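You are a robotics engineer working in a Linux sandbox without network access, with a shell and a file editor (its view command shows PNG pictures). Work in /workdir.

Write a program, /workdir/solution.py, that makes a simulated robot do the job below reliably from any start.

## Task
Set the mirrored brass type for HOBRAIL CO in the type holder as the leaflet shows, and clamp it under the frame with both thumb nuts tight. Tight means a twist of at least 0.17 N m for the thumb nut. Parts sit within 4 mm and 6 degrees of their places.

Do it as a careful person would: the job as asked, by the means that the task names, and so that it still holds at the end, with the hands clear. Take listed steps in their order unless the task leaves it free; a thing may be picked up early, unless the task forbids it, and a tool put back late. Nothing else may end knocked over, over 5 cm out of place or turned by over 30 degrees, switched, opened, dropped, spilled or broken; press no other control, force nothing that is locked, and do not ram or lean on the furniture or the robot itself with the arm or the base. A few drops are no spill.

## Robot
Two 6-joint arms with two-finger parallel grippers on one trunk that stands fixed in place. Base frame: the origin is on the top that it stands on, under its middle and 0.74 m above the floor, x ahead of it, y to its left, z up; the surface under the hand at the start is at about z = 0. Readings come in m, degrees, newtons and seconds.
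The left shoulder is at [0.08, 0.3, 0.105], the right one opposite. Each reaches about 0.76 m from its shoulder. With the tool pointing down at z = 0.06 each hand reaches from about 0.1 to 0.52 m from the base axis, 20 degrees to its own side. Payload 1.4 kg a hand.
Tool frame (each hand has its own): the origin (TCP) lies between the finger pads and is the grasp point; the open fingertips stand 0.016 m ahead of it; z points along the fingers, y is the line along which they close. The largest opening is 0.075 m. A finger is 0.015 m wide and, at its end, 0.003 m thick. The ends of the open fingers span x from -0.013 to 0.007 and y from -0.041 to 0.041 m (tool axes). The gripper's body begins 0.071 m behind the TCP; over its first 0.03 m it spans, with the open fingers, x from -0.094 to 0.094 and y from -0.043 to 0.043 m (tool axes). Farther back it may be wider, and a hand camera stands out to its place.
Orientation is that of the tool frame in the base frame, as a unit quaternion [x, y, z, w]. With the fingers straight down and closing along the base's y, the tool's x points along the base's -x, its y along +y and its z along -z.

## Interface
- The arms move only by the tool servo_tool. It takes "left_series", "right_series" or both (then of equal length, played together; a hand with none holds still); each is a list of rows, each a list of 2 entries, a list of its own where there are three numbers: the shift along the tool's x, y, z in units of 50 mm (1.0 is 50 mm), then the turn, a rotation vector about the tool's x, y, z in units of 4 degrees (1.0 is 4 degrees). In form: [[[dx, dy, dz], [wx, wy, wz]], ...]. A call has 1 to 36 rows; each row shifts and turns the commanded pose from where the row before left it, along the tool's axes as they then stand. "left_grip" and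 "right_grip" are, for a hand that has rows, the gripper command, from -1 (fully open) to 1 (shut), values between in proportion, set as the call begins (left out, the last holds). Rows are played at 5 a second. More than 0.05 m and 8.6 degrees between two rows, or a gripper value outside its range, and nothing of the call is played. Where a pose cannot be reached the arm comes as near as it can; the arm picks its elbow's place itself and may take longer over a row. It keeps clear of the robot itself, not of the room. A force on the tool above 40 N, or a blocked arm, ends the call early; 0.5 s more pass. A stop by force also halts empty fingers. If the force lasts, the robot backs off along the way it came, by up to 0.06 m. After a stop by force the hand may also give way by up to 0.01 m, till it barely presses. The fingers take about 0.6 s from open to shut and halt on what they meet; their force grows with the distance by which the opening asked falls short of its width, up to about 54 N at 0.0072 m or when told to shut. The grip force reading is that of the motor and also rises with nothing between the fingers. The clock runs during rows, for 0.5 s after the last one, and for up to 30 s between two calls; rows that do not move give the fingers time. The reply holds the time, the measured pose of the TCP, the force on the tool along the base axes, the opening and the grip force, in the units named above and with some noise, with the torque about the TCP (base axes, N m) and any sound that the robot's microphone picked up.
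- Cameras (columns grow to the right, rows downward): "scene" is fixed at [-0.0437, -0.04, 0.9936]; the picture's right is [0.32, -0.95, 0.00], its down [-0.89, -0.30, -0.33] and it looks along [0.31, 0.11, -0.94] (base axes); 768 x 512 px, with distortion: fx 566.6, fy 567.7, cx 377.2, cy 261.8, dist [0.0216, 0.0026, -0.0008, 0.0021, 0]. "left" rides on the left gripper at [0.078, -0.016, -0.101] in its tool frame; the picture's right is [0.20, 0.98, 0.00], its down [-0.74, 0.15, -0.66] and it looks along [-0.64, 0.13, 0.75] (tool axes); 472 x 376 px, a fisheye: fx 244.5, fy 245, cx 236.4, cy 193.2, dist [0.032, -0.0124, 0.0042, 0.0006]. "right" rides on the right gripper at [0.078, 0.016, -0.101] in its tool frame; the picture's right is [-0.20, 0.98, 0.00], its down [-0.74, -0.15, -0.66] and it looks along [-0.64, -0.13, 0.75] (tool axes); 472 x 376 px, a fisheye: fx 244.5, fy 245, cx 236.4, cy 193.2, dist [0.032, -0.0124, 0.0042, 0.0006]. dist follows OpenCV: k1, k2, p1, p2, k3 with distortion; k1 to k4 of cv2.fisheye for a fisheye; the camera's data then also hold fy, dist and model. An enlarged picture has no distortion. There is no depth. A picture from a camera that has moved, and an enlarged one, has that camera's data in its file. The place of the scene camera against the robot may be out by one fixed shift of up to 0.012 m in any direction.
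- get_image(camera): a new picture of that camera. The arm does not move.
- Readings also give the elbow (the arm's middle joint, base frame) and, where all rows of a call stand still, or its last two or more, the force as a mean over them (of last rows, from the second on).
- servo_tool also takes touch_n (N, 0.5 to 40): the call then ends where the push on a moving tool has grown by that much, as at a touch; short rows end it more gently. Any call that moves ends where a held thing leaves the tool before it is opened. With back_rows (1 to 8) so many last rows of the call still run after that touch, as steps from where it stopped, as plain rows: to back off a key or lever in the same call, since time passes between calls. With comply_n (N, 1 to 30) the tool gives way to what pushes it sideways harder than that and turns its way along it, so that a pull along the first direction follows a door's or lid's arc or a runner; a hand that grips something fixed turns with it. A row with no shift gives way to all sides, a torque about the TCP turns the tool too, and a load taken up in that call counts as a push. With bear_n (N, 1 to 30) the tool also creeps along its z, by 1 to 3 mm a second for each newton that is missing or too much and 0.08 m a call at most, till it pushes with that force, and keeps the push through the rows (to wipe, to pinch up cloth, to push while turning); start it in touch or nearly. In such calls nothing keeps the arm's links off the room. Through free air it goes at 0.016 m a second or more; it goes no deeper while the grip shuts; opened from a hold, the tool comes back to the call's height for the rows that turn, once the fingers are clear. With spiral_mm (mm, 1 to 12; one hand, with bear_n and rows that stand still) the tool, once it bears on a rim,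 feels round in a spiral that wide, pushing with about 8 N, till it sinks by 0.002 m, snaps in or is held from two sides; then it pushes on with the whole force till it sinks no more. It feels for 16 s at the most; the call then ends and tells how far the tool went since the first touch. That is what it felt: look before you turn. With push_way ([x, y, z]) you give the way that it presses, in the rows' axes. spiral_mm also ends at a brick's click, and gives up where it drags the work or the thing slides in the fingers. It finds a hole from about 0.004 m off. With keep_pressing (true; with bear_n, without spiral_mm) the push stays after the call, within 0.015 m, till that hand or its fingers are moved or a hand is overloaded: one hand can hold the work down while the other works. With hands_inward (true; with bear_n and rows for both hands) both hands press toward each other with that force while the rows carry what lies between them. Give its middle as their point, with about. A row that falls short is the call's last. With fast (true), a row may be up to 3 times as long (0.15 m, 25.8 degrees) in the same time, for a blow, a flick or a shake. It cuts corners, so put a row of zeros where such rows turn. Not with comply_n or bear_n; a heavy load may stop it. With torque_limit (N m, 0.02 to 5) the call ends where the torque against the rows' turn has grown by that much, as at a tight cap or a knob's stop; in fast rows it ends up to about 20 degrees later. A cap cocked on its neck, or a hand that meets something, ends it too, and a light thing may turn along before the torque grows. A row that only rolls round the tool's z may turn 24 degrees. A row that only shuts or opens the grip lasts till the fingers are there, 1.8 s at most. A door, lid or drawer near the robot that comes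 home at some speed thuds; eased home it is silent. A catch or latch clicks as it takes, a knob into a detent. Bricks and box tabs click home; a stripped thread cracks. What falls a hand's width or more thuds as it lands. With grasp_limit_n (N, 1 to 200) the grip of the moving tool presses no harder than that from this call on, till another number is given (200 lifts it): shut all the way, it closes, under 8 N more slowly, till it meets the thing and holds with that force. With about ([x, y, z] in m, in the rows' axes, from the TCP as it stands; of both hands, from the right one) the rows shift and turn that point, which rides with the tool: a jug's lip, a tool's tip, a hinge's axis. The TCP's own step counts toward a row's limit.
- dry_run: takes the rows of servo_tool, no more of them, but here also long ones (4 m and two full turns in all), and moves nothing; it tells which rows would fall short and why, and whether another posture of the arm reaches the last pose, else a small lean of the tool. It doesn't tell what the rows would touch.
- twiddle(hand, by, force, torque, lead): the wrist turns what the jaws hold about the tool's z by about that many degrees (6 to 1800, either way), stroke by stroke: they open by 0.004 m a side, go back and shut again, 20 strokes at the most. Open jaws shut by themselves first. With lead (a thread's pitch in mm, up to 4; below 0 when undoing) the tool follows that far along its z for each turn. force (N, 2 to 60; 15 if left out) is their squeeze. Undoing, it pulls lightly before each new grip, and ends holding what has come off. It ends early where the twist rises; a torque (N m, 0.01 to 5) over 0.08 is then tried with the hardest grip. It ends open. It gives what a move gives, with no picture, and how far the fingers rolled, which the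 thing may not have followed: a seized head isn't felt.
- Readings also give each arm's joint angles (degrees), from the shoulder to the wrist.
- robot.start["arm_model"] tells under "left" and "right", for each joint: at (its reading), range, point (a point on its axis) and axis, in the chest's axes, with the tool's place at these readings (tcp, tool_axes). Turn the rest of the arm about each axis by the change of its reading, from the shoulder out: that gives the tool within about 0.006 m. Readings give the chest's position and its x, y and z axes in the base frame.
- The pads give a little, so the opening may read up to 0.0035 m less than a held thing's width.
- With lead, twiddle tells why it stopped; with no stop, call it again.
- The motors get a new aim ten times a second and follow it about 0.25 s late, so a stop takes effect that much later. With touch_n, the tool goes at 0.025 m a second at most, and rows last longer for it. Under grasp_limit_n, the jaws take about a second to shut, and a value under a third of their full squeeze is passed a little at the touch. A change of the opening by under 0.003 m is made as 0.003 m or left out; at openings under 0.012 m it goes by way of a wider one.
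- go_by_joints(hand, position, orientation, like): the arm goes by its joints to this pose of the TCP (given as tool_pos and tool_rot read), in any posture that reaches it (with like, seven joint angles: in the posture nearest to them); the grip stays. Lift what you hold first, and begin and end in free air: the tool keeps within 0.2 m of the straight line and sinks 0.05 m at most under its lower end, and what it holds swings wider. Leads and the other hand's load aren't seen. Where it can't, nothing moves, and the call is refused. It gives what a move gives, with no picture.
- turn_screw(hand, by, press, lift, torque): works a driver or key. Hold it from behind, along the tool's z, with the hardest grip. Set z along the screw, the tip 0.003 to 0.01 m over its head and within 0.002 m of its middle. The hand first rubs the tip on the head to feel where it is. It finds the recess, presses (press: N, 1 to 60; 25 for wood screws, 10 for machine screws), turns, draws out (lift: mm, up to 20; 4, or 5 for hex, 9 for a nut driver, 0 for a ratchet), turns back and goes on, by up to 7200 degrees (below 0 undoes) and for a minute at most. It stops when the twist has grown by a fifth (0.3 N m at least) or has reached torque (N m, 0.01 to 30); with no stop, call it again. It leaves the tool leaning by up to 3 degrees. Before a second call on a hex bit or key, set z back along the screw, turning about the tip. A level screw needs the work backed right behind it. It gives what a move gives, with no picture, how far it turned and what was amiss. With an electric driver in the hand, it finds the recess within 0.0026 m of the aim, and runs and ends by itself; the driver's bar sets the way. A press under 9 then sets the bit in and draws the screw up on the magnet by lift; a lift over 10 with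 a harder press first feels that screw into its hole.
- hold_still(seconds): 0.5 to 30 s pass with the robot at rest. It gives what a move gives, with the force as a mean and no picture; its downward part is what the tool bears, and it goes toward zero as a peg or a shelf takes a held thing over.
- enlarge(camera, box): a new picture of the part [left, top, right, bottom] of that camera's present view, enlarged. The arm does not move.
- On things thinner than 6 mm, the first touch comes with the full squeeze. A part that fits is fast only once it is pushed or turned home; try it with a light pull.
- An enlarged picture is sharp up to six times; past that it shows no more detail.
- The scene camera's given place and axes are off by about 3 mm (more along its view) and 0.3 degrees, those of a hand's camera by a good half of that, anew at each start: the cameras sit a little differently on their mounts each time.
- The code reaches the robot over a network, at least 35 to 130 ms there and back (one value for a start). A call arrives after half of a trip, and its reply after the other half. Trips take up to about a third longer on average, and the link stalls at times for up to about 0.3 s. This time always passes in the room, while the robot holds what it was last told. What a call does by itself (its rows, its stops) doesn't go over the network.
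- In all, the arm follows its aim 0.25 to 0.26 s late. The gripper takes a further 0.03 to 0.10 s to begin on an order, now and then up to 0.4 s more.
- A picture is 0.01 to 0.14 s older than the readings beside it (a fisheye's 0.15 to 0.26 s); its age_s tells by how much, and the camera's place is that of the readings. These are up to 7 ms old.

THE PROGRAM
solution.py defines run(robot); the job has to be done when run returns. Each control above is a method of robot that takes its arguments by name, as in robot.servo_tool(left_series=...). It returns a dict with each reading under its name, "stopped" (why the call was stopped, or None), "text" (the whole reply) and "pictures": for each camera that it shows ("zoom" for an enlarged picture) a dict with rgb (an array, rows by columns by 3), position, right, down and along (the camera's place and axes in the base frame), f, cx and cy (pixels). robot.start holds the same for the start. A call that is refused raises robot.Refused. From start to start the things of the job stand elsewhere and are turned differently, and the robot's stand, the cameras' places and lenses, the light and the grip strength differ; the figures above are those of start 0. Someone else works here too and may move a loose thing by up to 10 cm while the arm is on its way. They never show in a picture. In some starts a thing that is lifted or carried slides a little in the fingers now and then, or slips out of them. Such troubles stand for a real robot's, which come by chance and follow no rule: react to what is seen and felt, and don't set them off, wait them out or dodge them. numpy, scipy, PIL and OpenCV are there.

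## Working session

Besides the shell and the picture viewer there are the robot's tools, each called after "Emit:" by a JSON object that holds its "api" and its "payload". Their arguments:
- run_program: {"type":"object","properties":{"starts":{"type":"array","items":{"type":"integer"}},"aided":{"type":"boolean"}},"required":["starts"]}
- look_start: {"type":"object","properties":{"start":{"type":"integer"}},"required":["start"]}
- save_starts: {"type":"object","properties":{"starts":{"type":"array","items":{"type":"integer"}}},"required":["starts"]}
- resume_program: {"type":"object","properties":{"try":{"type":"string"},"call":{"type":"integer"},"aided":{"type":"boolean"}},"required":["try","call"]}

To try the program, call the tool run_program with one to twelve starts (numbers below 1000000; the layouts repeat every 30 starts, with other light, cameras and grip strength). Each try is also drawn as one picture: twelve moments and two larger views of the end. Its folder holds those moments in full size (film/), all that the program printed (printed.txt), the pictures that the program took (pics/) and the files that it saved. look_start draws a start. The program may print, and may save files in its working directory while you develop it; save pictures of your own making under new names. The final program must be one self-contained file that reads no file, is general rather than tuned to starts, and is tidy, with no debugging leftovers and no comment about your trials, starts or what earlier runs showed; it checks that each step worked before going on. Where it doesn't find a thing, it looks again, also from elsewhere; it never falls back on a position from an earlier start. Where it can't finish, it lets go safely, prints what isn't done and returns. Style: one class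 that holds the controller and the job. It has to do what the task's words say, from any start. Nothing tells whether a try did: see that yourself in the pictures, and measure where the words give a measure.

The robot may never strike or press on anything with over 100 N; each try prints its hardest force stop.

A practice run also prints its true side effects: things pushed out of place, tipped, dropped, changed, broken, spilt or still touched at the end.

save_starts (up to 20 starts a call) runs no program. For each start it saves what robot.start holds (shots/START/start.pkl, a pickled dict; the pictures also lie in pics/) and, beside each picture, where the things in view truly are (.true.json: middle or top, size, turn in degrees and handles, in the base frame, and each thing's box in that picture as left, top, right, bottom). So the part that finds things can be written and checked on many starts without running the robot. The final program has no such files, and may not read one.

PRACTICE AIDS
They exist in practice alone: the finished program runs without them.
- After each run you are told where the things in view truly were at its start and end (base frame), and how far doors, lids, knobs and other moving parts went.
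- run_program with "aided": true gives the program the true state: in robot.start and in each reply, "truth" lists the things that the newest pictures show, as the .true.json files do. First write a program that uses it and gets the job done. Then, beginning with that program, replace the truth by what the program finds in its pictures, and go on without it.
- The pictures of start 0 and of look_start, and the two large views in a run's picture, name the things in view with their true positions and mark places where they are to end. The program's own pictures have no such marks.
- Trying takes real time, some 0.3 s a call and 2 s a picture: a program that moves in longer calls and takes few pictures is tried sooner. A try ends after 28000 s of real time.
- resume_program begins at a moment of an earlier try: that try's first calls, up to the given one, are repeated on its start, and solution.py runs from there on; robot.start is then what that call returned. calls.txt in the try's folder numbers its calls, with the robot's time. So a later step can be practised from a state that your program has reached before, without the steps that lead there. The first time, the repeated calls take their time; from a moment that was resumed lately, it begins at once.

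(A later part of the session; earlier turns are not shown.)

```bash
cd /workdir && cat dev/wig.py dev/one.py dev/full.py dev/snaps.txt dev/build.sh; cat dev/harness.py
```

```text
import sys,glob; sys.path.insert(0,'/workdir/dev')
from one import *
def run(robot):
    s=pick_snap(robot); f=s.frame; rng=np.random.default_rng(1)
    h=s.fetch(f,pose([0,0,26])); arm=s.arms[h]
    def at(z,offset=(0,0),yaw=0): return pose([*offset,z],[0,0,yaw])
    s.approach(h,at(62),10); s.align(h,at(48),[2,2,3,1,1,.6])
    V=[(3.5,31,.7),(3.5,28,.7),(5,31,.7),(3.5,31,1.5),(5,28,1.5),(4,33,1)]; R={v:[] for v in V}
    for k in range(7):
      for v in V:
        r,z,w=v; off=rng.normal(0,.8,2)
        H=s.align(h,at(40.5,off),[1,1,2,1,.6,.4],2)
        now=s.lead(h,H,at(z,off),*[at(z,off+r*np.array([np.cos(a),np.sin(a)]),w*np.sin(2.5*a)) for a in np.linspace(0,4*np.pi,17)],at(z,off),at(z-4,off))
        t=s.true_rel('frame',H@now).split(']')[0].split()[-1]
        R[v].append(f'{now[2,3]:.0f}/{float(t):.0f}')
        s.move(h,H@at(46,off)@arm.grasp,step=4,onward=True); s.check_load(h)
    for v in V: print(v,*R[v])
import sys,glob; sys.path.insert(0,'/workdir/dev')
from harness import *
SNAPS=[l.strip() for l in open('/workdir/dev/snaps.txt') if l.strip()]
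def pick_snap(robot):
    best=min(SNAPS,key=lambda f:abs(pickle.load(open('/workdir/runs/'+f,'rb'))['state']['t']-robot.start['t']))
    s=refresh(restore('/workdir/runs/'+best,robot)); s.log('SNAP',best); return s
def run(robot):
    s=pick_snap(robot)
    todo=[b for b in s.blocks if b.seat is None]
    if todo: print(s.add_block(todo[0]))
    elif s.frame.seat is None: print(s.add_frame())
    else: print([s.add_nut(n,x) for n,x in zip(s.nuts,(-STUD_X,STUD_X)) if n.seat is None])
import sys; sys.path.insert(0,'/workdir/dev')
from harness import *
def run(robot):
    s=Dev(robot); t=time.time()
    undone=s.work(); s.withdraw(); s.log('END',undone,f'{time.time()-t:.0f}s'); print(undone)
050_start36/snap617.pkl
#!/bin/bash
cd /workdir; cat src/[a-z]_*.py > dev/main.py
import sys,time,pickle,os; sys.path.insert(0,'/workdir/dev')
from main import *
import main
from PIL import Image
np.set_printoptions(precision=2,suppress=True,linewidth=170)
def overlay(s,found,name,rgb=None):
    v=found.view; im=(np.exp(v.image)-25).clip(0,255); im=(255*(im/255)**.7).astype(np.uint8)
    u,ok=s.project(v,carry(found.pose,found.shape.points[found.shown]))
    for x,y in u[ok]: im[int(round(y)),int(round(x))]=(255,0,0); im[int(round(y)),int(round(x))+1]=(255,0,0)
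    cv2.putText(im,f'{found.shape.name} {found.score:.2f} sh{found.share:.2f} st{found.strain:.1f}',(4,14),0,.45,(0,255,0),1)
    if name: Image.fromarray(im).save(name+'.jpg',quality=88)
    return im
NAMES={**{c:f'letter {c.lower()} block' for c in 'HOBRAILC'},'_':'spacer block','nut':'thumb nut','holder':'type holder','frame':'clamp frame','board':'type board'}
class Dev(TypeSetter):
    def __init__(s,robot):
        s.truth=s.truth0=robot.start.get('truth'); s.n=0; s.calls=0; s.lf=open('dbg.txt','w'); s.t0=time.time()
        super().__init__(robot)
    def log(s,*a): print(f'[{s.calls} t={s.state["t"]:.0f}]',*a,file=s.lf,flush=True)
    def call(s,name,**k):
        r=super().call(name,**k); s.calls+=1
        if r.get('stopped'): s.log('STOP',name,r['stopped'][:200])
        if 'out of reach' in r.get('text',''): s.log('REACH',[l for l in r['text'].split('\n') if 'out of reach' in l][0][-110:])
        if r.get('truth'): s.truth=r['truth']
        if name=='twiddle': s.log('NUT twiddle',k['torque'],[l for l in r['text'].split('\n') if 'rolled' in l or 'strokes' in l],tn(s))
        s.last=r
        return r
    def true(s,name,where):
        c=[t for t in s.truth or [] if t['name']==NAMES[name]]
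        if not c: return ''
        t=min(c,key=lambda t:np.linalg.norm(np.array(t['centre'][:2])*1000-where[:2,3]))
        return f"err {where[:2,3]-np.array(t['centre'][:2])*1000} yaw {(heading(where[:3,0])-t['yaw']+90)%180-90:.1f} tz {t['centre'][2]} tilt {t.get('tilt')}"
    def show(s,tag,f):
        s.n+=1
        if f is None: s.log(s.n,tag,None); return
        overlay(s,f,f'v{s.n:03d}')
        v=f.view; pickle.dump(dict(png=cv2.imencode('.jpg',(np.exp(v.image)-24.5).clip(0,255).astype(np.uint8),[1,97])[1],view={k:x for k,x in vars(v).items() if k not in('image','device')},fit={k:x for k,x in vars(f).items() if k!='view'},truth=s.truth,tag=tag,state={k:x for k,x in s.state.items() if k not in('truth','text','pictures','arm_model')}),open(f'v{s.n:03d}.pkl','wb'))
        s.log(s.n,tag,f.view.camera,f.shape.name,f'sc {f.score:.2f} sh {f.share:.2f} st {f.strain:.1f}',difference(f.pose,f.guess).round(1),s.true(f.shape.name,f.pose) if f.shape.name in NAMES else '')
    def locate(s,view,part,*a,**k):
        f=super().locate(view,part,*a,**k); s.show('locate',f); return f
    def check_load(s,hand,view=None):
        keep,g0=s.keep,s.arms[hand].grasp; s.keep=view is None; ok=super().check_load(hand,view); s.keep=keep
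        if view is not None:
            if g0 is not s.arms[hand].grasp: s.log('SLID',difference(inverse(s.arms[hand].grasp),inverse(g0)).round(1))
            return ok
        g=inverse(s.arms[hand].grasp); s.log('   load',ok,'w',round(s.opening(hand),1),'F',s.state[hand+'_finger_force'],'in tool',g[:3,3],turn_of(g@inverse(pose(turn=np.round(g[:3,:3])))) if abs(g[2,2])>.9 else '')
        return ok
    keep=False
    def twist(s,*a,**k):
        r=super().twist(*a,**k); s.log('  twist',round(r),k,tn(s)); return r
    def start_nut(s,*a):
        r=super().start_nut(*a); s.log('NUT start',r,tn(s)); return r
    def true_rel(s,name,where):
        H=[t for t in s.truth or [] if 'holder' in t['name']]; c=[t for t in s.truth or [] if t['name']==NAMES[name]]
        if not H or not c: return ''
        t=min(c,key=lambda t:np.linalg.norm(np.array(t['centre'][:2])*1000-where[:2,3]))
        Hp=pose([*np.array(H[0]['centre'][:2])*1000,12],[0,0,H[0]['yaw']%180]); p=carry(inverse(Hp),np.array(t['centre'])*1000)
        return f"TRUE {p-[0,0,t['size'][2]*0+{'_':11.6,'nut':7.5,'frame':4}.get(name,12.5)]} tilt {t.get('tilt')}"
    def note(s,h,H,tag):
        if H is None: s.log('  ',tag,'no holder'); return
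        B=s.held_in(h,H); t=turn_of(B@pose(turn=[0,0,180*(B[0,0]<0)]))
        s.log('  ',tag,'at',B[:3,3].round(1),t.round(1),'F',s.state[h+'_force'],s.true_rel(s.arms[h].load.shape.name,H@B))
    def see_holder(s,h,*a,**k):
        s.keep=True; r=super().see_holder(h,*a,**k); s.keep=False
        if s.arms[h].load is not None: s.note(h,r and r.pose,'')
        return r
    def fit(s,*a,**k):
        f=super().fit(*a,**k); s.nfit=getattr(s,'nfit',0)+1
        if s.keep: s.show('fit',f)
        return f
    def best_fit(s,*a,**k):
        keep,s.keep,s.nfit=s.keep,False,0; f=super().best_fit(*a,**k); s.keep=keep
        if keep: s.show(f'fit x{s.nfit}',f)
        return f
    def plan(s,part,seat):
        t=time.time(); r=super().plan(part,seat)
        s.log('PLAN',part.shape.name,part.pose[:3,3].round(),r and (r.hand,r.grasp.axis,r.grasp.pose[:3,2].round(2),r.stop if r.stop is None else (r.stop[:3,3].round(),r.stop[2,:3].round(1))),f'{time.time()-t:.1f}s'); return r
    def search(s,*parts):
        t=time.time(); s.log('SEARCH',[p.shape.name for p in parts]); r=super().search(*parts)
        s.log('SEARCHED',r,f'{time.time()-t:.0f}s',[(p.shape.name,None if p.pose is None else (*p.pose[:2,3].round().astype(int).tolist(),round(p.pose[2,2]))) for p in s.loose()]); return r
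    def spot(s,view,*a):
        s.nv=getattr(s,'nv',0)+1
        if view is not None and s.nv<400 and view.camera!='scene': s.snapshot(f'spot{s.nv:03d}.pkl',sv=Record(**{**vars(view),'image':view.image.astype(np.float16)}),sa=a)
        r=super().spot(view,*a)
        if r: s.log('  spot',s.nv,view.camera,[(f.shape.name,f.pose[:2,3].round().astype(int).tolist(),round(f.pose[2,2]),round(float(f.rating),2)) for f in r],a[-1])
        return r
    def give_up(s,h,part,*a):
        s.log('GIVEUP',h,part.shape.name,'w',round(s.opening(h),1)); return super().give_up(h,part,*a)
    def draw_out(s,p):
        r=super().draw_out(p); s.log('RAKE drawn out',r); return r
    def set_block(s,h,b,a):
        r=super().set_block(h,b,a); s.log('SET',b.shape.name,h,r); return r
    def measure_line(s,h):
        ok=super().measure_line(h); r=[b for b in s.blocks if b.seat is not None]; x=-87.2; o=[]
        for b in s.blocks:
            w=b.shape.width
            if any(b is q for q in r):
                t=s.true_rel(b.shape.name,s.holder.pose@b.seat)
                o.append(f'{b.shape.name} {b.seat[0,3]-x-w/2:.1f},{b.seat[1,3]:.1f}'+(f'({float(t[6:].split()[0].rstrip("]"))-x-w/2:.1f})' if t and t[6]!=' ' else f'({float(t[6:].split()[0])-x-w/2:.1f})' if t else ''))
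            x+=w
        s.log('LINE',ok,' '.join(o)); return ok
    def calibrate_mount(s,h):
        s.keep=True; r=super().calibrate_mount(h); s.keep=False; s.log('mount',h,r,s.arms[h].mount_error); return r
    def add_block(s,b):
        s.snapshot(f'snap{s.calls}.pkl'); return super().add_block(b)
    def add_frame(s):
        s.snapshot(f'snap{s.calls}.pkl'); r=super().add_frame(); s.log('FRAME',r); return r
    def add_nut(s,*a):
        s.snapshot(f'snap{s.calls}.pkl'); r=super().add_nut(*a); s.log('NUT',r,tn(s)); return r
    def draw_holder(s):
        s.snapshot(f'snap{s.calls}.pkl'); a=s.holder.pose; super().draw_holder(); s.log('DRAW',difference(s.holder.pose,a))
    def recover(s):
        s.log('RECOVER'); return super().recover()
    def regain(s,h):
        r=super().regain(h); s.log('REGAIN',bool(r)); return r
    def inspect(s,c,a):
        s.log('  inspect',c.round(),a); return super().inspect(c,a)
    def find_long(s,p):
        r=super().find_long(p); s.log('LONG',p.shape.name,r,r and p.pose[:3,3].round()); return r
    def snapshot(s,name,**k):
        d={a:b for a,b in s.__dict__.items() if a not in('robot','lf','last')}; d['state']={a:b for a,b in s.state.items() if a!='pictures'}; d.update(k); pickle.dump(d,open(name,'wb'))
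def restore(name,robot=None):
    s=Dev.__new__(Dev); s.__dict__.update(pickle.load(open(name,'rb'))); s.lf=open('dbg.txt','w') if robot else sys.stdout
    if robot: s.robot=robot; s.state=robot.start if 't' in robot.start else s.state
    return s
def from_truth(s):
    off=s.holder.pose[:2,3]-np.array([t for t in s.truth if 'holder' in t['name']][0]['centre'][:2])*1000
    pool=list(s.truth0)
    for p in s.blocks+s.nuts:
        c=[t for t in pool if t['name']==NAMES[p.shape.name]]
        if c: pool.remove(c[0]); p.pose=pose([*(np.array(c[0]['centre'][:2])*1000+off),12],[0,0,c[0]['yaw']])
def refresh(s):
    """Gives an old snapshot the present shapes."""
    s.shapes={l:block_shape(l) for l in WIDTHS}; s.shapes.update(nut=nut_shape(),holder=holder_shape(),frame=frame_shape())
    for p in s.parts:
        p.shape=s.shapes[p.shape.name]
        for k,v in vars(s.make_part('nut')).items():
            if not hasattr(p,k): setattr(p,k,v)
    for a in s.arms.values():
        a.holder_seen=getattr(a,'holder_seen',None); a.misses=getattr(a,'misses',[])
        a.twists=np.zeros((6,4,4)); a.twists[:,:3,:3],a.twists[:,:3,3]=np.cross(np.eye(3),a.axes[:,None]),np.cross(a.points,a.axes)
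    s.walls=s.surroundings(); s.phantoms=getattr(s,'phantoms',[])
    for h,a in s.arms.items(): a.haven=getattr(a,'haven',s.parking(h,0))
    return s
def tn(s,name='nut'):
    H=[t for t in s.truth if 'holder' in t['name']]
    if not H: return 'no holder'
    Hp=pose([*np.array(H[0]['centre'][:2])*1000,12],[0,0,H[0]['yaw']%180])
    return [(carry(inverse(Hp),np.array(t['centre'])*1000-[0,0,7.5]).round(1).tolist(),t['yaw'],t['tilt']) for t in s.truth if t['name']==NAMES[name] and t['centre'][2]>.03]
def brief(s,h):
    t=s.last.get('text','').split('\n')
    return [l[:400] for l in t if not any(l.startswith(k) for k in('left_','right_','chest','t:'))],s.state[h+'_force'],s.state[h+'_wrist_torque'],s.joints(h),s.opening(h)
def _rake(s,p):
    s.log('RAKE',p.shape.name,p.pose[:3,3].round()); r=TypeSetter.rake(s,p); s.log('RAKE done',r); return r
Dev.rake=_rake
```

```bash
cd /workdir && cat src/a_head.py src/b_arm.py
```

```text
"""Sets the mirrored type HOBRAIL CO in its holder and clamps it under the frame.

Parts are found by fitting edge models of them to the camera pictures. Every fit also
refines an estimate of the arm's joint errors, and each grasp and each placement is aimed
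from a fresh look through the hand's own camera.

Lengths are in mm and angles in degrees; poses are 4x4 matrices in the base frame.
"""
import functools
import itertools
from types import SimpleNamespace as Record

import cv2
import numpy as np
from numpy.lib.stride_tricks import sliding_window_view
from scipy.ndimage import gaussian_filter1d, maximum_filter, maximum_filter1d
from scipy.optimize import lsq_linear
from scipy.spatial import ConvexHull
from scipy.spatial.transform import Rotation

HANDS = ("left", "right")
JOINTS = [0, 1, 3, 4, 5, 6]
STILL = [[0, 0, 0], [0, 0, 0]]
# The likely sizes of an arm's unknown errors: six joint offsets, the sag of three joints and a shift of the whole.
ARM_ERRORS = np.array([2.0] * 6 + [1.0] * 3 + [6.0, 6.0, 1.5])

# The line in the leaflet's order, from the reader's right; "_" is the spacer.
LINE = "HOBRAIL_CO"
WIDTHS = {"H": 18.1, "O": 20.4, "B": 15.6, "R": 16.7, "A": 22.0, "I": 12.0, "L": 14.2, "_": 13.0, "C": 19.4}
# Outlines of the mirrored faces seen from above, as x y pairs.
GLYPHS = {
    "H": ["-7.6 7.9 -7.6 -7.9 -3.9 -7.9 -3.9 -1.1 4 -1.1 4 -7.9 7.6 -7.9 7.6 7.9 4 7.9 4 1.6 -3.9 1.6 -3.9 7.9"],
    "O": ["0 7.9 -3.6 7.4 -6.5 5.8 -8.3 3.2 -8.9 0 -8.3 -3.2 -6.5 -5.8 -3.6 -7.4 "
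          "0 -7.9 3.6 -7.4 6.5 -5.8 8.3 -3.2 8.9 0 8.3 3.2 6.5 5.8 3.6 7.4",
          "0 5.4 -2.8 4.8 -4.6 2.8 -5.2 0 -4.6 -2.8 -2.8 -4.8 0 -5.4 2.8 -4.8 4.6 -2.8 5.2 0 4.6 2.8 2.8 4.8"],
    "B": ["-3.5 7.4 -4.9 6.1 -5.5 4.5 -5.3 2.2 -3.3 .5 -5.1 -.5 -6.1 -1.9 -6.3 -4.3 -5.6 -6.2 -4.5 -7.2 "
          "-2.1 -7.9 6.4 -7.9 6.4 7.9 -1.2 7.9",
          "-3.3 -2.4 -1.6 -1 3.4 -1 3.4 -5.6 -1.5 -5.6 -3.3 -4.3", "-2.5 4.4 -1 5.5 3.4 5.5 3.4 1.5 -1 1.5 -2.4 2.4"],
    "R": ["6.9 7.9 -1.7 7.9 -3.6 7.3 -5.2 6.2 -6.2 4.3 -6 1.7 -5 0 -3 -1.4 -6.9 -7.9 -3.4 -7.9 .3 -1.9 "
          "3.9 -1.9 3.9 -7.9 6.9 -7.9", "-3 4.1 -1.3 5.4 3.9 5.4 3.9 .7 -1.3 .7 -3 2"],
    "A": ["-2.4 7.9 -9.5 -7.9 -5.6 -7.9 -3.7 -3.9 3.7 -3.9 5.6 -7.9 9.5 -7.9 2.4 7.9", "0 5.4 2.8 -1.3 -2.8 -1.3"],
    "I": ["-2.1 7.9 -2.1 -7.9 2.1 -7.9 2.1 7.9"],
    "L": ["5.6 7.9 2.5 7.9 2.5 -5.5 -5.6 -5.5 -5.6 -7.9 5.6 -7.9"],
    "C": ["-5.7 6.7 -8 3.9 -4.9 3.1 -3.8 4.5 -2.1 5.3 .2 5.5 2 5.1 3.5 3.9 4.6 1.3 4.6 -.9 3.5 -3.7 1.5 -5.1 "
          "-1 -5.4 -3.5 -4.6 -5.3 -2.5 -8.2 -3.5 -6.4 -6.1 -3 -7.6 0 -7.9 3.2 -7.4 5.8 -6 7.6 -3.4 8.3 0 "
          "7.8 3.3 6.4 5.7 4.4 7.1 1.1 8 -3.1 7.8"],
}
BOARD_TOP, BOARD_SIZE = 12.0, (840.0, 330.0)
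FOOT_DEPTH, FOOT_TOP, HEAD_DEPTH, HEAD_TOP, FACE_TOP = 22.0, 10.0, 18.6, 23.2, 25.0
HOLDER_SIZE, SLOT_SIZE, SLOT_FLOOR = (261.0, 55.8, 22.0), (174.4, 23.2), 12.0
STUD_X, STUD_TOP = 114.8, 36.0
FRAME_SIZE, WINDOW_SIZE, FRAME_REST = (257.0, 49.9, 8.0), (174.9, 20.2), 8.0
FRAME_TOP = HOLDER_SIZE[2] + FRAME_SIZE[2]
NUT_RADIUS, NUT_HEIGHT, PITCH = 12.0, 15.0, 1.0

# A finger's corners in the tool frame as (x, distance outward from its pad, z).
FINGER = np.array([[-4, 0, 16], [6, 0, 16], [-4, 3, 16], [6, 3, 16], [8, 0, 8], [8, 4, 8], [-15, 0, 2], [-15, 4, 2],
                   [-62, 0, -62], [-62, 22, -62], [14, 0, -62], [14, 26, -50]], float)
TIP = np.array([1.0, 0.0, 16.0])


def rotation(vector):
    return cv2.Rodrigues(np.radians(np.asarray(vector, float)))[0]


def turn_of(matrix):
    return np.degrees(Rotation.from_matrix(matrix[..., :3, :3]).as_rotvec())


def pose(place=(0, 0, 0), turn=(0, 0, 0)):
    """The pose at a place, turned by a rotation vector or a matrix."""
    matrix = np.eye(4)
    matrix[:3, :3] = turn if np.ndim(turn) == 2 else rotation(turn)
    matrix[:3, 3] = place
    return matrix


def inverse(matrix):
    return pose(-matrix[:3, :3].T @ matrix[:3, 3], matrix[:3, :3].T)


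def carry(matrix, points):
    return np.asarray(points, float) @ matrix[:3, :3].T + matrix[:3, 3]


def nudged(matrix, step):
    """The pose shifted by step[:3] and turned about its own origin by step[3:], in base axes."""
    return pose(matrix[:3, 3] + step[:3], rotation(step[3:]) @ matrix[:3, :3])


def difference(new, old):
    """The step for which nudged(old, step) is new; either may be a stack of poses."""
    return np.concatenate([(new - old)[..., :3, 3], turn_of(new[..., :3, :3] @ old[..., :3, :3].swapaxes(-1, -2))], -1)


def lever(offset):
    """Maps a small step about one point to the same step about a point at that offset."""
    matrix = np.eye(6)
    matrix[:3, 3:] = np.radians(np.cross(np.eye(3), offset).T)
    return matrix


def spread_along(matrix, deviations):
    """The covariance of a step with these deviations along and about a pose's own axes."""
    root = np.kron(np.eye(2), matrix[:3, :3]) * deviations
    return root @ root.T


def orthonormal(columns):
    u, _, vt = np.linalg.svd(np.array(columns, float).T)
    return u @ vt


def heading(vector):
    return np.degrees(np.arctan2(vector[..., 1], vector[..., 0]))


def wrapped(angle):
    return (angle + 180) % 360 - 180


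def at_least(height, matrix):
    """The pose, raised to a height if it is lower."""
    return pose([0, 0, max(0, height - matrix[2, 3])]) @ matrix


def pointing_down(place, yaw, lean=0.0):
    """A tool pose with the fingers down, leaning forward, and the camera looking toward yaw."""
    return pose(place, rotation([0, 0, yaw]) @ rotation([0, 180 - lean, 0]))


def rectangle(length, width, z):
    return np.array([[-length, -width, 2 * z], [length, -width, 2 * z], [length, width, 2 * z], [-length, width, 2 * z]]) / 2


def circle(x, radius, z, count=16):
    angles = np.arange(count) * 2 * np.pi / count
    radius *= 1 + 1.6 / count ** 2 * 2
    return np.c_[x + radius * np.cos(angles), radius * np.sin(angles), np.full(count, z)]


def outline(points):
    return list(zip(points, np.roll(points, -1, 0)))


def box_edges(length, width, bottom, top):
    low, high = rectangle(length, width, bottom), rectangle(length, width, top)
    return outline(low) + outline(high) + list(zip(low, high))


def box_corners(low, high):
    return np.array(list(itertools.product(*zip(low, high))), float)


def solid(points):
    """The planes that bound the convex hull of the points."""
    return np.unique(ConvexHull(points).equations.round(6) + 0.0, axis=0)


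def ring_solids(outer, inner, bottom, top):
    (length, width), (gap_x, gap_y) = np.array(outer[:2]) / 2, np.array(inner) / 2
    return [solid(box_corners(low, high)) for side in (-1, 1) for low, high in (
        ((-length, side * gap_y, bottom), (length, side * width, top)),
        ((side * gap_x, -width, bottom), (side * length, width, top)))]


def placed(solids, matrix):
    back = inverse(matrix)
    return [planes @ back for planes in solids]


def hidden(points, eye, solids):
    """Which points have a solid between them and the eye."""
    result = np.zeros(np.broadcast_shapes(points.shape, eye.shape)[:-1], bool)
    for planes in solids:
        near = points @ planes[:, :3].T + planes[:, 3] + 0.15
        far = eye @ planes[:, :3].T + planes[:, 3] + 0.15
        crossing = near / (near - far + 1e-9)
        enter = np.where(near > 0, np.where(far > 0, 2, crossing), 0).max(-1)
        result |= enter < np.where(far > 0, crossing, 1).min(-1)
    return result


def clearance(points, solids):
    """How far each point stays outside the solids, at least."""
    return np.min([(points @ planes[:, :3].T + planes[:, 3]).max(1) for planes in solids] + [np.full(len(points), 999)], axis=0)


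def make_shape(name, edges, solids, corners, step, flanks=()):
    """Samples a part's edges. Flanks (start, end, normal) on round faces show only on the outline."""
    points, runs, normals = [], [], []
    for start, end, normal in [(*edge, np.zeros(3)) for edge in edges] + list(flanks):
        start, end = np.array(start, float), np.array(end, float)
        count = max(1, round(np.linalg.norm(end - start) / step))
        points += [start + (end - start) * (i + 0.5) / count for i in range(count)]
        runs += [(end - start) / count] * count
        normals += [normal] * count
    return Record(name=name, points=np.array(points), runs=np.array(runs), normals=np.array(normals),
                  solids=solids, corners=corners, glyph=None, rests=[np.eye(4)], period=180, brass=False, faint=0.05,
                  small=np.ptp(corners[:, 0]) < 50)


def round_flanks(x, radius, bottom, top):
    return [((x + radius * c, radius * s, bottom), (x + radius * c, radius * s, top), np.array([c, s, 0]))
            for c, s in zip(np.cos(np.arange(24) * np.pi / 12), np.sin(np.arange(24) * np.pi / 12))]


def resting(corners, turn):
    """The pose in which a part so turned lies on z = 0, with its middle over the origin."""
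    turned = corners @ rotation(turn).T
    middle = (turned.min(0) + turned.max(0)) / 2
    return pose([-middle[0], -middle[1], -turned[:, 2].min()], turn)


def tumbles(shape):
    """Poses of a part, with its middle at the origin, for all the ways in which it may lean."""
    poses = []
    for tilt in range(0, 181, 18):
        count = max(1, round(shape.period / 18 * np.sin(np.radians(tilt))))
        turns = [rotation([tilt, 0, 0]) @ rotation([0, 0, shape.period * i / count]) for i in range(count)]
        poses += [pose(turn=turn) @ pose(-shape.corners.mean(0)) for turn in turns]
    return poses


def block_shape(letter):
    x, foot, head = WIDTHS[letter] / 2, FOOT_DEPTH / 2, HEAD_DEPTH / 2
    half = [(foot, 0), (foot, FOOT_TOP), (head, FOOT_TOP), (head, HEAD_TOP)]
    profile = half + [(-y, z) for y, z in half[::-1]]
    sides = [np.array([(side, y, z) for y, z in profile]) for side in (-x, x)]
    edges = outline(sides[0]) + outline(sides[1]) + list(zip(*sides))
    loops = [np.array(text.split(), float).reshape(-1, 2) for text in GLYPHS.get(letter, [])]
    faces = [np.c_[loop, np.full(len(loop), FACE_TOP)] for loop in loops]
    solids = [solid(box_corners((-x, -foot, 0), (x, foot, FOOT_TOP))),
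              solid(box_corners((-x, -head, 0), (x, head, HEAD_TOP)))]
    shape = make_shape(letter, edges + [edge for face in faces for edge in outline(face)], solids,
                       np.vstack(sides + faces[:1]), 2.2)
    shape.period = 180 if letter in "HOI_" else 360
    tipped = 90 + np.degrees(np.arctan2(foot - head, HEAD_TOP - FOOT_TOP))
    turns = [(0, 0, 0), (0, 90, 0), (tipped, 0, 0), (0, 180, 0), (0, -90, 0), (-tipped, 0, 0)]
    shape.rests = [resting(shape.corners, turn) for turn in turns]
    shape.width, shape.plane, shape.brass = 2 * x, FACE_TOP if loops else HEAD_TOP, bool(loops)
    shape.faint = 0.05 if loops else 0.025
    shape.grasps = grasp_choices([(1, HEAD_DEPTH, [0, 0, 15.8]), (0, 2 * x, [0, 0, 8]), (2, shape.plane, [0, 0, shape.plane / 2])])
    rim = np.vstack([np.linspace(FINGER[a], FINGER[b], 40) for a, b in ((0, 6), (6, 8), (1, 4), (4, 10))])
    for grasp in shape.grasps:
        # To be set, a block must stand proud of the fingers on the side that meets its neighbour.
        pads = carry(grasp.pose, rim)
        excess = max(0, pads[pads[:, 2] < HEAD_TOP + 0.5, 0].max(initial=0) - x + 0.5)
        grasp.final = grasp.axis == 1 and grasp.pose[2, 2] < -0.85 and excess < x + 2.5
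        grasp.pose[0, 3] -= excess * grasp.final
    if loops:
        mask = cv2.fillPoly(np.zeros((240, 240), np.uint8), [np.int32(loop * 10 + 120) for loop in loops], 255)
        grid = np.array(list(itertools.product(np.arange(-x + 1, x - 0.9, 0.8), np.arange(-8.4, 8.5, 0.8))))
        cells = np.int32(grid * 10 + 120)
        shape.glyph = Record(points=np.c_[grid, np.full(len(grid), FACE_TOP)],
                             ink=cv2.GaussianBlur(mask, (0, 0), 4)[cells[:, 1], cells[:, 0]] / 255)
    return shape


def nut_shape():
    face, low, high = circle(0, 10.85, NUT_HEIGHT, 24), circle(0, 11.65, 4.8, 24), circle(0, 11.65, 13.6, 24)
    collar = circle(0, 6, 0, 16)
    edges = [edge for loop in (face, low, collar, circle(0, 3.7, NUT_HEIGHT, 12), circle(0, 3.7, 0, 12)) for edge in outline(loop)]
    solids = [solid(np.vstack(loops) * [0.99, 0.99, 1]) for loops in ((face, low, high), (collar, collar + [0, 0, 5]))]
    shape = make_shape("nut", edges, solids, np.vstack([face, low, high, collar]), 2.5, round_flanks(0, 11.8, 5, 13.6))
    shape.rests += [resting(shape.corners, turn) for turn in ((0, 90, 0), (0, 180, 0))]
    shape.width, shape.plane, shape.period, shape.brass = 2 * NUT_RADIUS, NUT_HEIGHT, 0, True
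    plumb = Record(pose=pose([0, 0, 23.5], [0, 180, 0]), width=shape.width, final=True)
    leaning = [grasp for grasp in grasp_choices([(1, shape.width, [0, 0, 8.5])], 4.5, 0) if grasp.pose[1, 1] > 0 and grasp.pose[2, 2] > -0.99]
    shape.grasps = [Record(pose=pose(turn=[0, 0, yaw]) @ grasp.pose, width=grasp.width, axis=1, final=grasp.final)
                    for yaw in range(0, 360, 30) for grasp in [plumb] + leaning]
    return shape


def grasp_choices(axes, overshoot=0.0, rise=5.0):
    """Tool poses in a part's frame, for (closing axis, width, point between the fingertips) entries."""
    choices = []
    angles = np.add.outer([0, 90, 180, 270], [0, 15, 26, 37.5, 52.5, 64, 75]).ravel()
    for (axis, width, point), sign, angle in itertools.product(axes, (1, -1), angles):
        closing = sign * np.eye(3)[axis]
        forward = rotation(closing * angle) @ -np.eye(3)[0 if axis == 2 else 2]
        turn = np.c_[np.cross(closing, forward), closing, forward]
        tip = point + forward * [overshoot, 0, 0] + [0, 0, rise * abs(turn[2, 0])]
        choices.append(Record(pose=pose(tip - turn @ TIP, turn), width=width, axis=axis, final=False))
    return choices


def holder_shape():
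    length, width, top = HOLDER_SIZE
    edges = box_edges(length, width, 0, top) + box_edges(*SLOT_SIZE, SLOT_FLOOR, top)
    solids = ring_solids(HOLDER_SIZE, SLOT_SIZE, 0, top)
    solids.append(solid(np.vstack([rectangle(length, width, z) for z in (0, SLOT_FLOOR)])))
    flanks = []
    for x in (-STUD_X, STUD_X):
        edges += outline(circle(x, 2.05, STUD_TOP, 8))
        flanks += round_flanks(x, 3, top, STUD_TOP - 1)
        solids.append(solid(np.vstack([circle(x, 2.6, top, 8), circle(x, 2.6, STUD_TOP - 1, 8)])))
    shape = make_shape("holder", edges, solids, np.vstack([rectangle(length, width, z) for z in (0, top)]), 4, flanks)
    shape.width, shape.plane, shape.grasps = width, top, grasp_choices([(1, width, [0, 0, 7])])
    return shape


def frame_shape():
    length, width, top = FRAME_SIZE
    edges = box_edges(length, width, 0, top) + box_edges(*WINDOW_SIZE, 0, top)
    edges += outline(circle(-STUD_X, 3.25, top, 12)) + outline(circle(STUD_X, 3.25, top, 12))
    shape = make_shape("frame", edges, ring_solids(FRAME_SIZE, WINDOW_SIZE, 0, top),
                       np.vstack([rectangle(length, width, z) for z in (0, top)]), 4)
    shape.width, shape.plane, shape.grasps = width, top, grasp_choices([(1, width, [0, 0, 2.3])])
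    for grasp in shape.grasps:
        # Held a little off its middle, the frame shows the end of its window to the hand's camera.
        grasp.pose[0, 3] += 12 * np.sign(grasp.pose[0, 0])
        grasp.final = grasp.pose[2, 2] < -0.8
    return shape


def joined(shape, others):
    """A shape with other (shape, pose) pairs fixed to it."""
    members = [(shape, np.eye(4))] + others
    return Record(**{**vars(shape),
                     "points": np.vstack([carry(where, member.points) for member, where in members]),
                     "runs": np.vstack([member.runs @ where[:3, :3].T for member, where in members]),
                     "normals": np.vstack([member.normals @ where[:3, :3].T for member, where in members]),
                     "solids": [planes for member, where in members for planes in placed(member.solids, where)]})


def board_shape():
    top = rectangle(*BOARD_SIZE, 0)
    shape = make_shape("board", outline(top), [], top, 12)
    shape.plane = 0
    return shape


def pad_shape(opening):
    """The outline of both pads near their tips, in the tool frame."""
    edges = [edge for y in (-opening / 2, opening / 2) for edge in
             (((-3.5, y, 16), (5.5, y, 16)), ((-4.5, y, 15.4), (-12.5, y, 6)))]
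    return make_shape("pads", edges, [], FINGER, 1.0)


def hand_hulls(opening):
    """The corners of the two fingers, the gripper's body and the wrist, in the tool frame."""
    fingers = [(FINGER + [0, opening / 2, 0]) * [1, side, 1] for side in (-1, 1)]
    return fingers + [box_corners((-70, -45, -100), (42, 45, -66)), box_corners((-32, -32, -220), (32, 32, -100))]


@functools.cache
def hand_points(opening):
    """Points spread over the fingers, the body, the camera and the wrist, in the tool frame."""
    left, right, _, wrist = hand_hulls(opening)
    points = [list(itertools.product(np.linspace(-94, 94, 18), np.linspace(-43, 43, 9), [-71])),
              list(itertools.product([-94, 98], np.linspace(-43, 43, 9), [-101])), box_corners((64, -30, -125), (98, 30, -93)), wrist]
    for hull in (left, right):
        edges = {tuple(sorted(edge)) for face in ConvexHull(hull).simplices for edge in outline(face)}
        points += [np.linspace(hull[a], hull[b], int(np.linalg.norm(hull[a] - hull[b]) / 11) + 2) for a, b in edges]
    return np.unique(np.vstack(points), axis=0)


class TypeSetter:
    """Controls both arms and does the job."""

    def __init__(self, robot):
        self.robot = robot
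        self.state = robot.start
        self.random = np.random.default_rng(0)
        self.arms = {hand: self.make_arm(hand) for hand in HANDS}
        self.scene = Record(lens=robot.start["pictures"]["scene"], errors=np.zeros(1), spread=np.eye(1) * 8.0 ** 2)
        self.shapes = {letter: block_shape(letter) for letter in WIDTHS}
        self.shapes.update(nut=nut_shape(), holder=holder_shape(), frame=frame_shape())
        self.holder, self.frame = self.make_part("holder"), self.make_part("frame")
        self.blocks = [self.make_part(letter) for letter in LINE]
        self.nuts = [self.make_part("nut") for _ in range(2)]
        self.parts = [self.holder, self.frame] + self.blocks + self.nuts
        self.board, self.frame_home, self.walls, self.rests, self.phantoms = None, None, [], [], []

    def make_part(self, name):
        """A part's record: pose is where it lies, trace where it was lost, seat its pose in the holder once it is set."""
        return Record(shape=self.shapes[name], pose=None, trace=None, raised=0.0, askew=False, seat=None, hand=None, turned=0.0)

    # ---- Kinematics ----

    def make_arm(self, hand):
        start = self.robot.start
        model, lens = start["arm_model"][hand], start["pictures"][hand]
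        chest = pose(np.array(start["chest position"]) * 1000, orthonormal(start["chest axes"]))
        axes, points = np.array(model["axis"], float)[JOINTS] @ chest[:3, :3].T, carry(chest, np.array(model["point"])[JOINTS] * 1000)
        axes /= np.linalg.norm(axes, axis=1, keepdims=True)
        twists = np.zeros((6, 4, 4))
        twists[:, :3, :3], twists[:, :3, 3] = np.cross(np.eye(3), axes[:, None]), np.cross(points, axes)
        return Record(zero=np.array(model["at"], float)[JOINTS], limits=np.array(model["range"], float)[JOINTS],
                      points=points, axes=axes, twists=twists, side=1 if hand == "left" else -1,
                      tool=chest @ pose(np.array(model["tcp"]) * 1000, orthonormal(model["tool_axes"])),
                      lens=lens, mount=inverse(self.reading(hand)) @ self.camera_pose(lens), mount_error=np.zeros(3),
                      errors=np.zeros(12), spread=np.diag(ARM_ERRORS ** 2),
                      load=None, grasp=None, aim=None, haven=self.reading(hand), holder_seen=None, misses=[])

    def reading(self, hand):
        return pose(np.array(self.state[hand + "_tool_pos"]) * 1000,
                    Rotation.from_quat(self.state[hand + "_tool_rot"]).as_matrix())

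    def joints(self, hand):
        return np.array(self.state[hand + "_joint angles"], float)[JOINTS]

    def opening(self, hand):
        return self.state[hand + "_grip_width"] * 1000

    def chain(self, hand, joints):
        """The tool's pose at a set of joint angles, or at each of many, and each joint's axis and a point on it."""
        arm = self.arms[hand]
        angles = np.radians(joints - arm.zero)[..., None, None]
        links = np.eye(4) + np.sin(angles) * arm.twists + (1 - np.cos(angles)) * (arm.twists @ arm.twists)
        for i in range(1, 6):
            links[..., i, :, :] = links[..., i - 1, :, :] @ links[..., i, :, :]
        axes, points = ((links[..., :3, :3] @ vectors[..., None])[..., 0] for vectors in (arm.axes, arm.points))
        return links[..., 5, :, :] @ arm.tool, axes, points + links[..., :3, 3]

    def forward(self, hand, joints):
        """The tool's pose at these joint angles and its change per degree of each."""
        matrix, axes, points = self.chain(hand, joints)
        shifts = np.radians(np.cross(axes, matrix[..., None, :3, 3] - points))
        return matrix, np.concatenate([shifts, axes], -1).swapaxes(-1, -2)

    def corrected(self, hand, joints):
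        """The tool's true pose at these readings and its change with the arm's errors."""
        errors = self.arms[hand].errors
        load, actual = -self.forward(hand, joints)[1][..., 2, 1:4] / 5, joints + errors[:6]
        actual[..., 1:4] += load * errors[6:9]
        matrix, jacobian = self.forward(hand, actual)
        matrix[..., :3, 3] += errors[9:]
        sag = jacobian[..., 1:4] * load[..., None, :]
        return matrix, np.concatenate([jacobian, sag, np.broadcast_to(np.eye(6, 3), sag.shape)], -1)

    def tool(self, hand):
        """The best estimate of the tool's true pose."""
        joints = self.joints(hand)
        return self.corrected(hand, joints)[0] @ inverse(self.forward(hand, joints)[0]) @ self.reading(hand)

    def first_guess(self, hand, target):
        arm = self.arms[hand]
        bearing = heading(target[..., :2, 3] - arm.points[0, :2])
        joints = np.array([0, 20, 85, 70, 90, 0]) + np.multiply.outer(bearing, [arm.axes[0, 2], 0, 0, 0, 0, 0])
        joints[..., 5] = wrapped(heading(-target[..., :3, 0]) - bearing) * self.chain(hand, joints)[1][..., 5, 2]
        return joints

    def solve(self, hand, target):
        """The joint readings for a true tool pose, or for each of many, and how far they keep from their limits."""
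        joints, (low, high) = self.first_guess(hand, target), self.arms[hand].limits.T
        for _ in range(14):
            matrix, jacobian = self.corrected(hand, joints)
            error, jacobian = difference(target, matrix), jacobian[..., :6]
            reached = abs(error).max(-1) < 0.03
            if reached.all():
                break
            back = jacobian.swapaxes(-1, -2)
            step = np.linalg.solve(back @ jacobian + 1e-3 * np.eye(6), back @ error[..., None])[..., 0]
            joints = joints + step / np.maximum(1, abs(step).max(-1, keepdims=True) / 30)
        slack = np.minimum(np.minimum(joints - low, high - joints).min(-1), self.base_room(hand, joints) + 5)
        return joints, np.where(reached, slack, -99)

    def closest(self, hand, target, margin):
        """The joint readings, a margin inside their limits, that bring the tool nearest to a true pose."""
        joints, slack = self.solve(hand, target)
        if slack > margin:
            return joints
        low, high = (self.arms[hand].limits + [margin, -margin]).T
        low[2] += 15
        joints = self.first_guess(hand, target).clip(low, high)
        for _ in range(12):
            matrix, jacobian = self.corrected(hand, joints)
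            bounds = np.maximum(low - joints, -20) - 1e-6, np.minimum(high - joints, 20) + 1e-6
            joints = joints + lsq_linear(jacobian[:, :6], difference(target, matrix), bounds, method="bvls").x
        return joints

    def base_room(self, hand, joints):
        """How far the hand, at these joint readings, stays from what the robot allows near the arms' bases."""
        arm = self.arms[hand]
        marks = np.array([[88, -16 * arm.side, -84, 1], [-19, 33, -63, 1], [-19, -33, -63, 1], [0, 0, 0, 1], [0, 0, -190, 1]])
        balls = marks @ self.chain(hand, joints)[0].swapaxes(-1, -2)
        own = np.hypot(np.linalg.norm(balls[..., :2] - arm.points[0, :2], axis=-1), np.maximum(0, balls[..., 2] - 110))
        other = np.linalg.norm(balls[..., :2] - arm.points[0, :2] * [1, -1], axis=-1)
        return np.minimum(own - [82, 113, 113, 0, 0], other - [110, 140, 140, 150, 150]).min(-1)

    def limbs(self, hand, joints):
        """An arm's bulk at these joint angles, as solids."""
        tool, _, (base, shoulder, elbow, wrist, _, _) = self.chain(hand, joints)
        knee = elbow + (elbow - shoulder) * 0.18
        ball = np.vstack([np.eye(3) * 48, np.eye(3) * -48, box_corners((-30,) * 3, (30,) * 3)])
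        links = [solid(np.vstack([ball + start, ball + end])) for start, end in ((base, shoulder), (shoulder, knee), (knee, wrist))]
        return links + [solid(np.vstack([ball + wrist, carry(tool, np.vstack(hand_hulls(75) + [[90, 0, -100]]))]))]

    # ---- Motion ----

    def call(self, name, **arguments):
        try:
            reply = getattr(self.robot, name)(**arguments)
        except self.robot.Refused as refusal:
            return {"stopped": str(refusal), "pictures": {}}
        if "t" in reply:
            self.state = reply
        return reply

    def rows(self, start, end, step):
        """Rows that lead from one pose to another in a straight line."""
        change = inverse(start) @ end
        shift, turn = change[:3, 3], turn_of(change)
        count = int(max(1, np.ceil(np.linalg.norm(shift) / step), np.ceil(np.linalg.norm(turn) / min(8, step))))
        return [[(rotation(turn * i / count).T @ shift / count / 50).tolist(), (turn / count / 4).tolist()]
                for i in range(count)]

    def play(self, hand, rows, **options):
        """Plays rows and tells whether they ran to their end."""
        for first in range(0, len(rows), 36):
            reply = self.call("servo_tool", **{hand + "_series": rows[first:first + 36]}, **options)
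            if reply["stopped"] or "out of reach" in reply["text"]:
                return False
        return True

    def move(self, hand, *targets, step=15, settle=1, margin=2.5, onward=False, **options):
        """Moves the tool straight through true poses, from where it is or onward from its last aim."""
        arm = self.arms[hand]
        here, rows = arm.aim if onward else self.reading(hand), []
        for target in targets:
            there = self.forward(hand, self.closest(hand, target, margin))[0]
            rows += self.rows(here, there, step)
            here = arm.aim = there
        return self.play(hand, rows + [STILL] * settle, **options)

    def shift(self, hand, offset, **options):
        """Moves the tool by an offset along the base axes."""
        return self.move(hand, pose(offset) @ self.tool(hand), **options)

    def grip(self, hand, opening, **options):
        command = float(np.clip(1 - 2 * opening / 75, -1, 1))
        self.play(hand, [STILL] * 3, **{hand + "_grip": command}, **options)

    def swing_over(self, hand, target, height, margin):
        """Rises, swings over to a pose by the joints and comes down on it; tells whether it got there."""
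        first, last = (self.closest(hand, at_least(height, matrix), margin) for matrix in (self.tool(hand), target))
        count = int(abs(last - first).max() / 6) + 1
        way = [at_least(height, self.corrected(hand, first + (last - first) * i / count)[0]) for i in range(count + 1)]
        return self.move(hand, *way, target, step=35, settle=2, margin=margin)

    def travel(self, hand, target, height=100):
        """Goes to a pose over the top, if it is barred then back and round by the front; tells whether it got there."""
        arm = self.arms[hand]
        for margin, stops in ((4, []), (8, []), (12, [arm.haven, self.parking(hand, 0)])):
            if all(self.swing_over(hand, stop, height, margin) for stop in stops + [target]):
                arm.haven = at_least(height, target)
                return True
            if self.state["stopped"]:
                break
        return False
```

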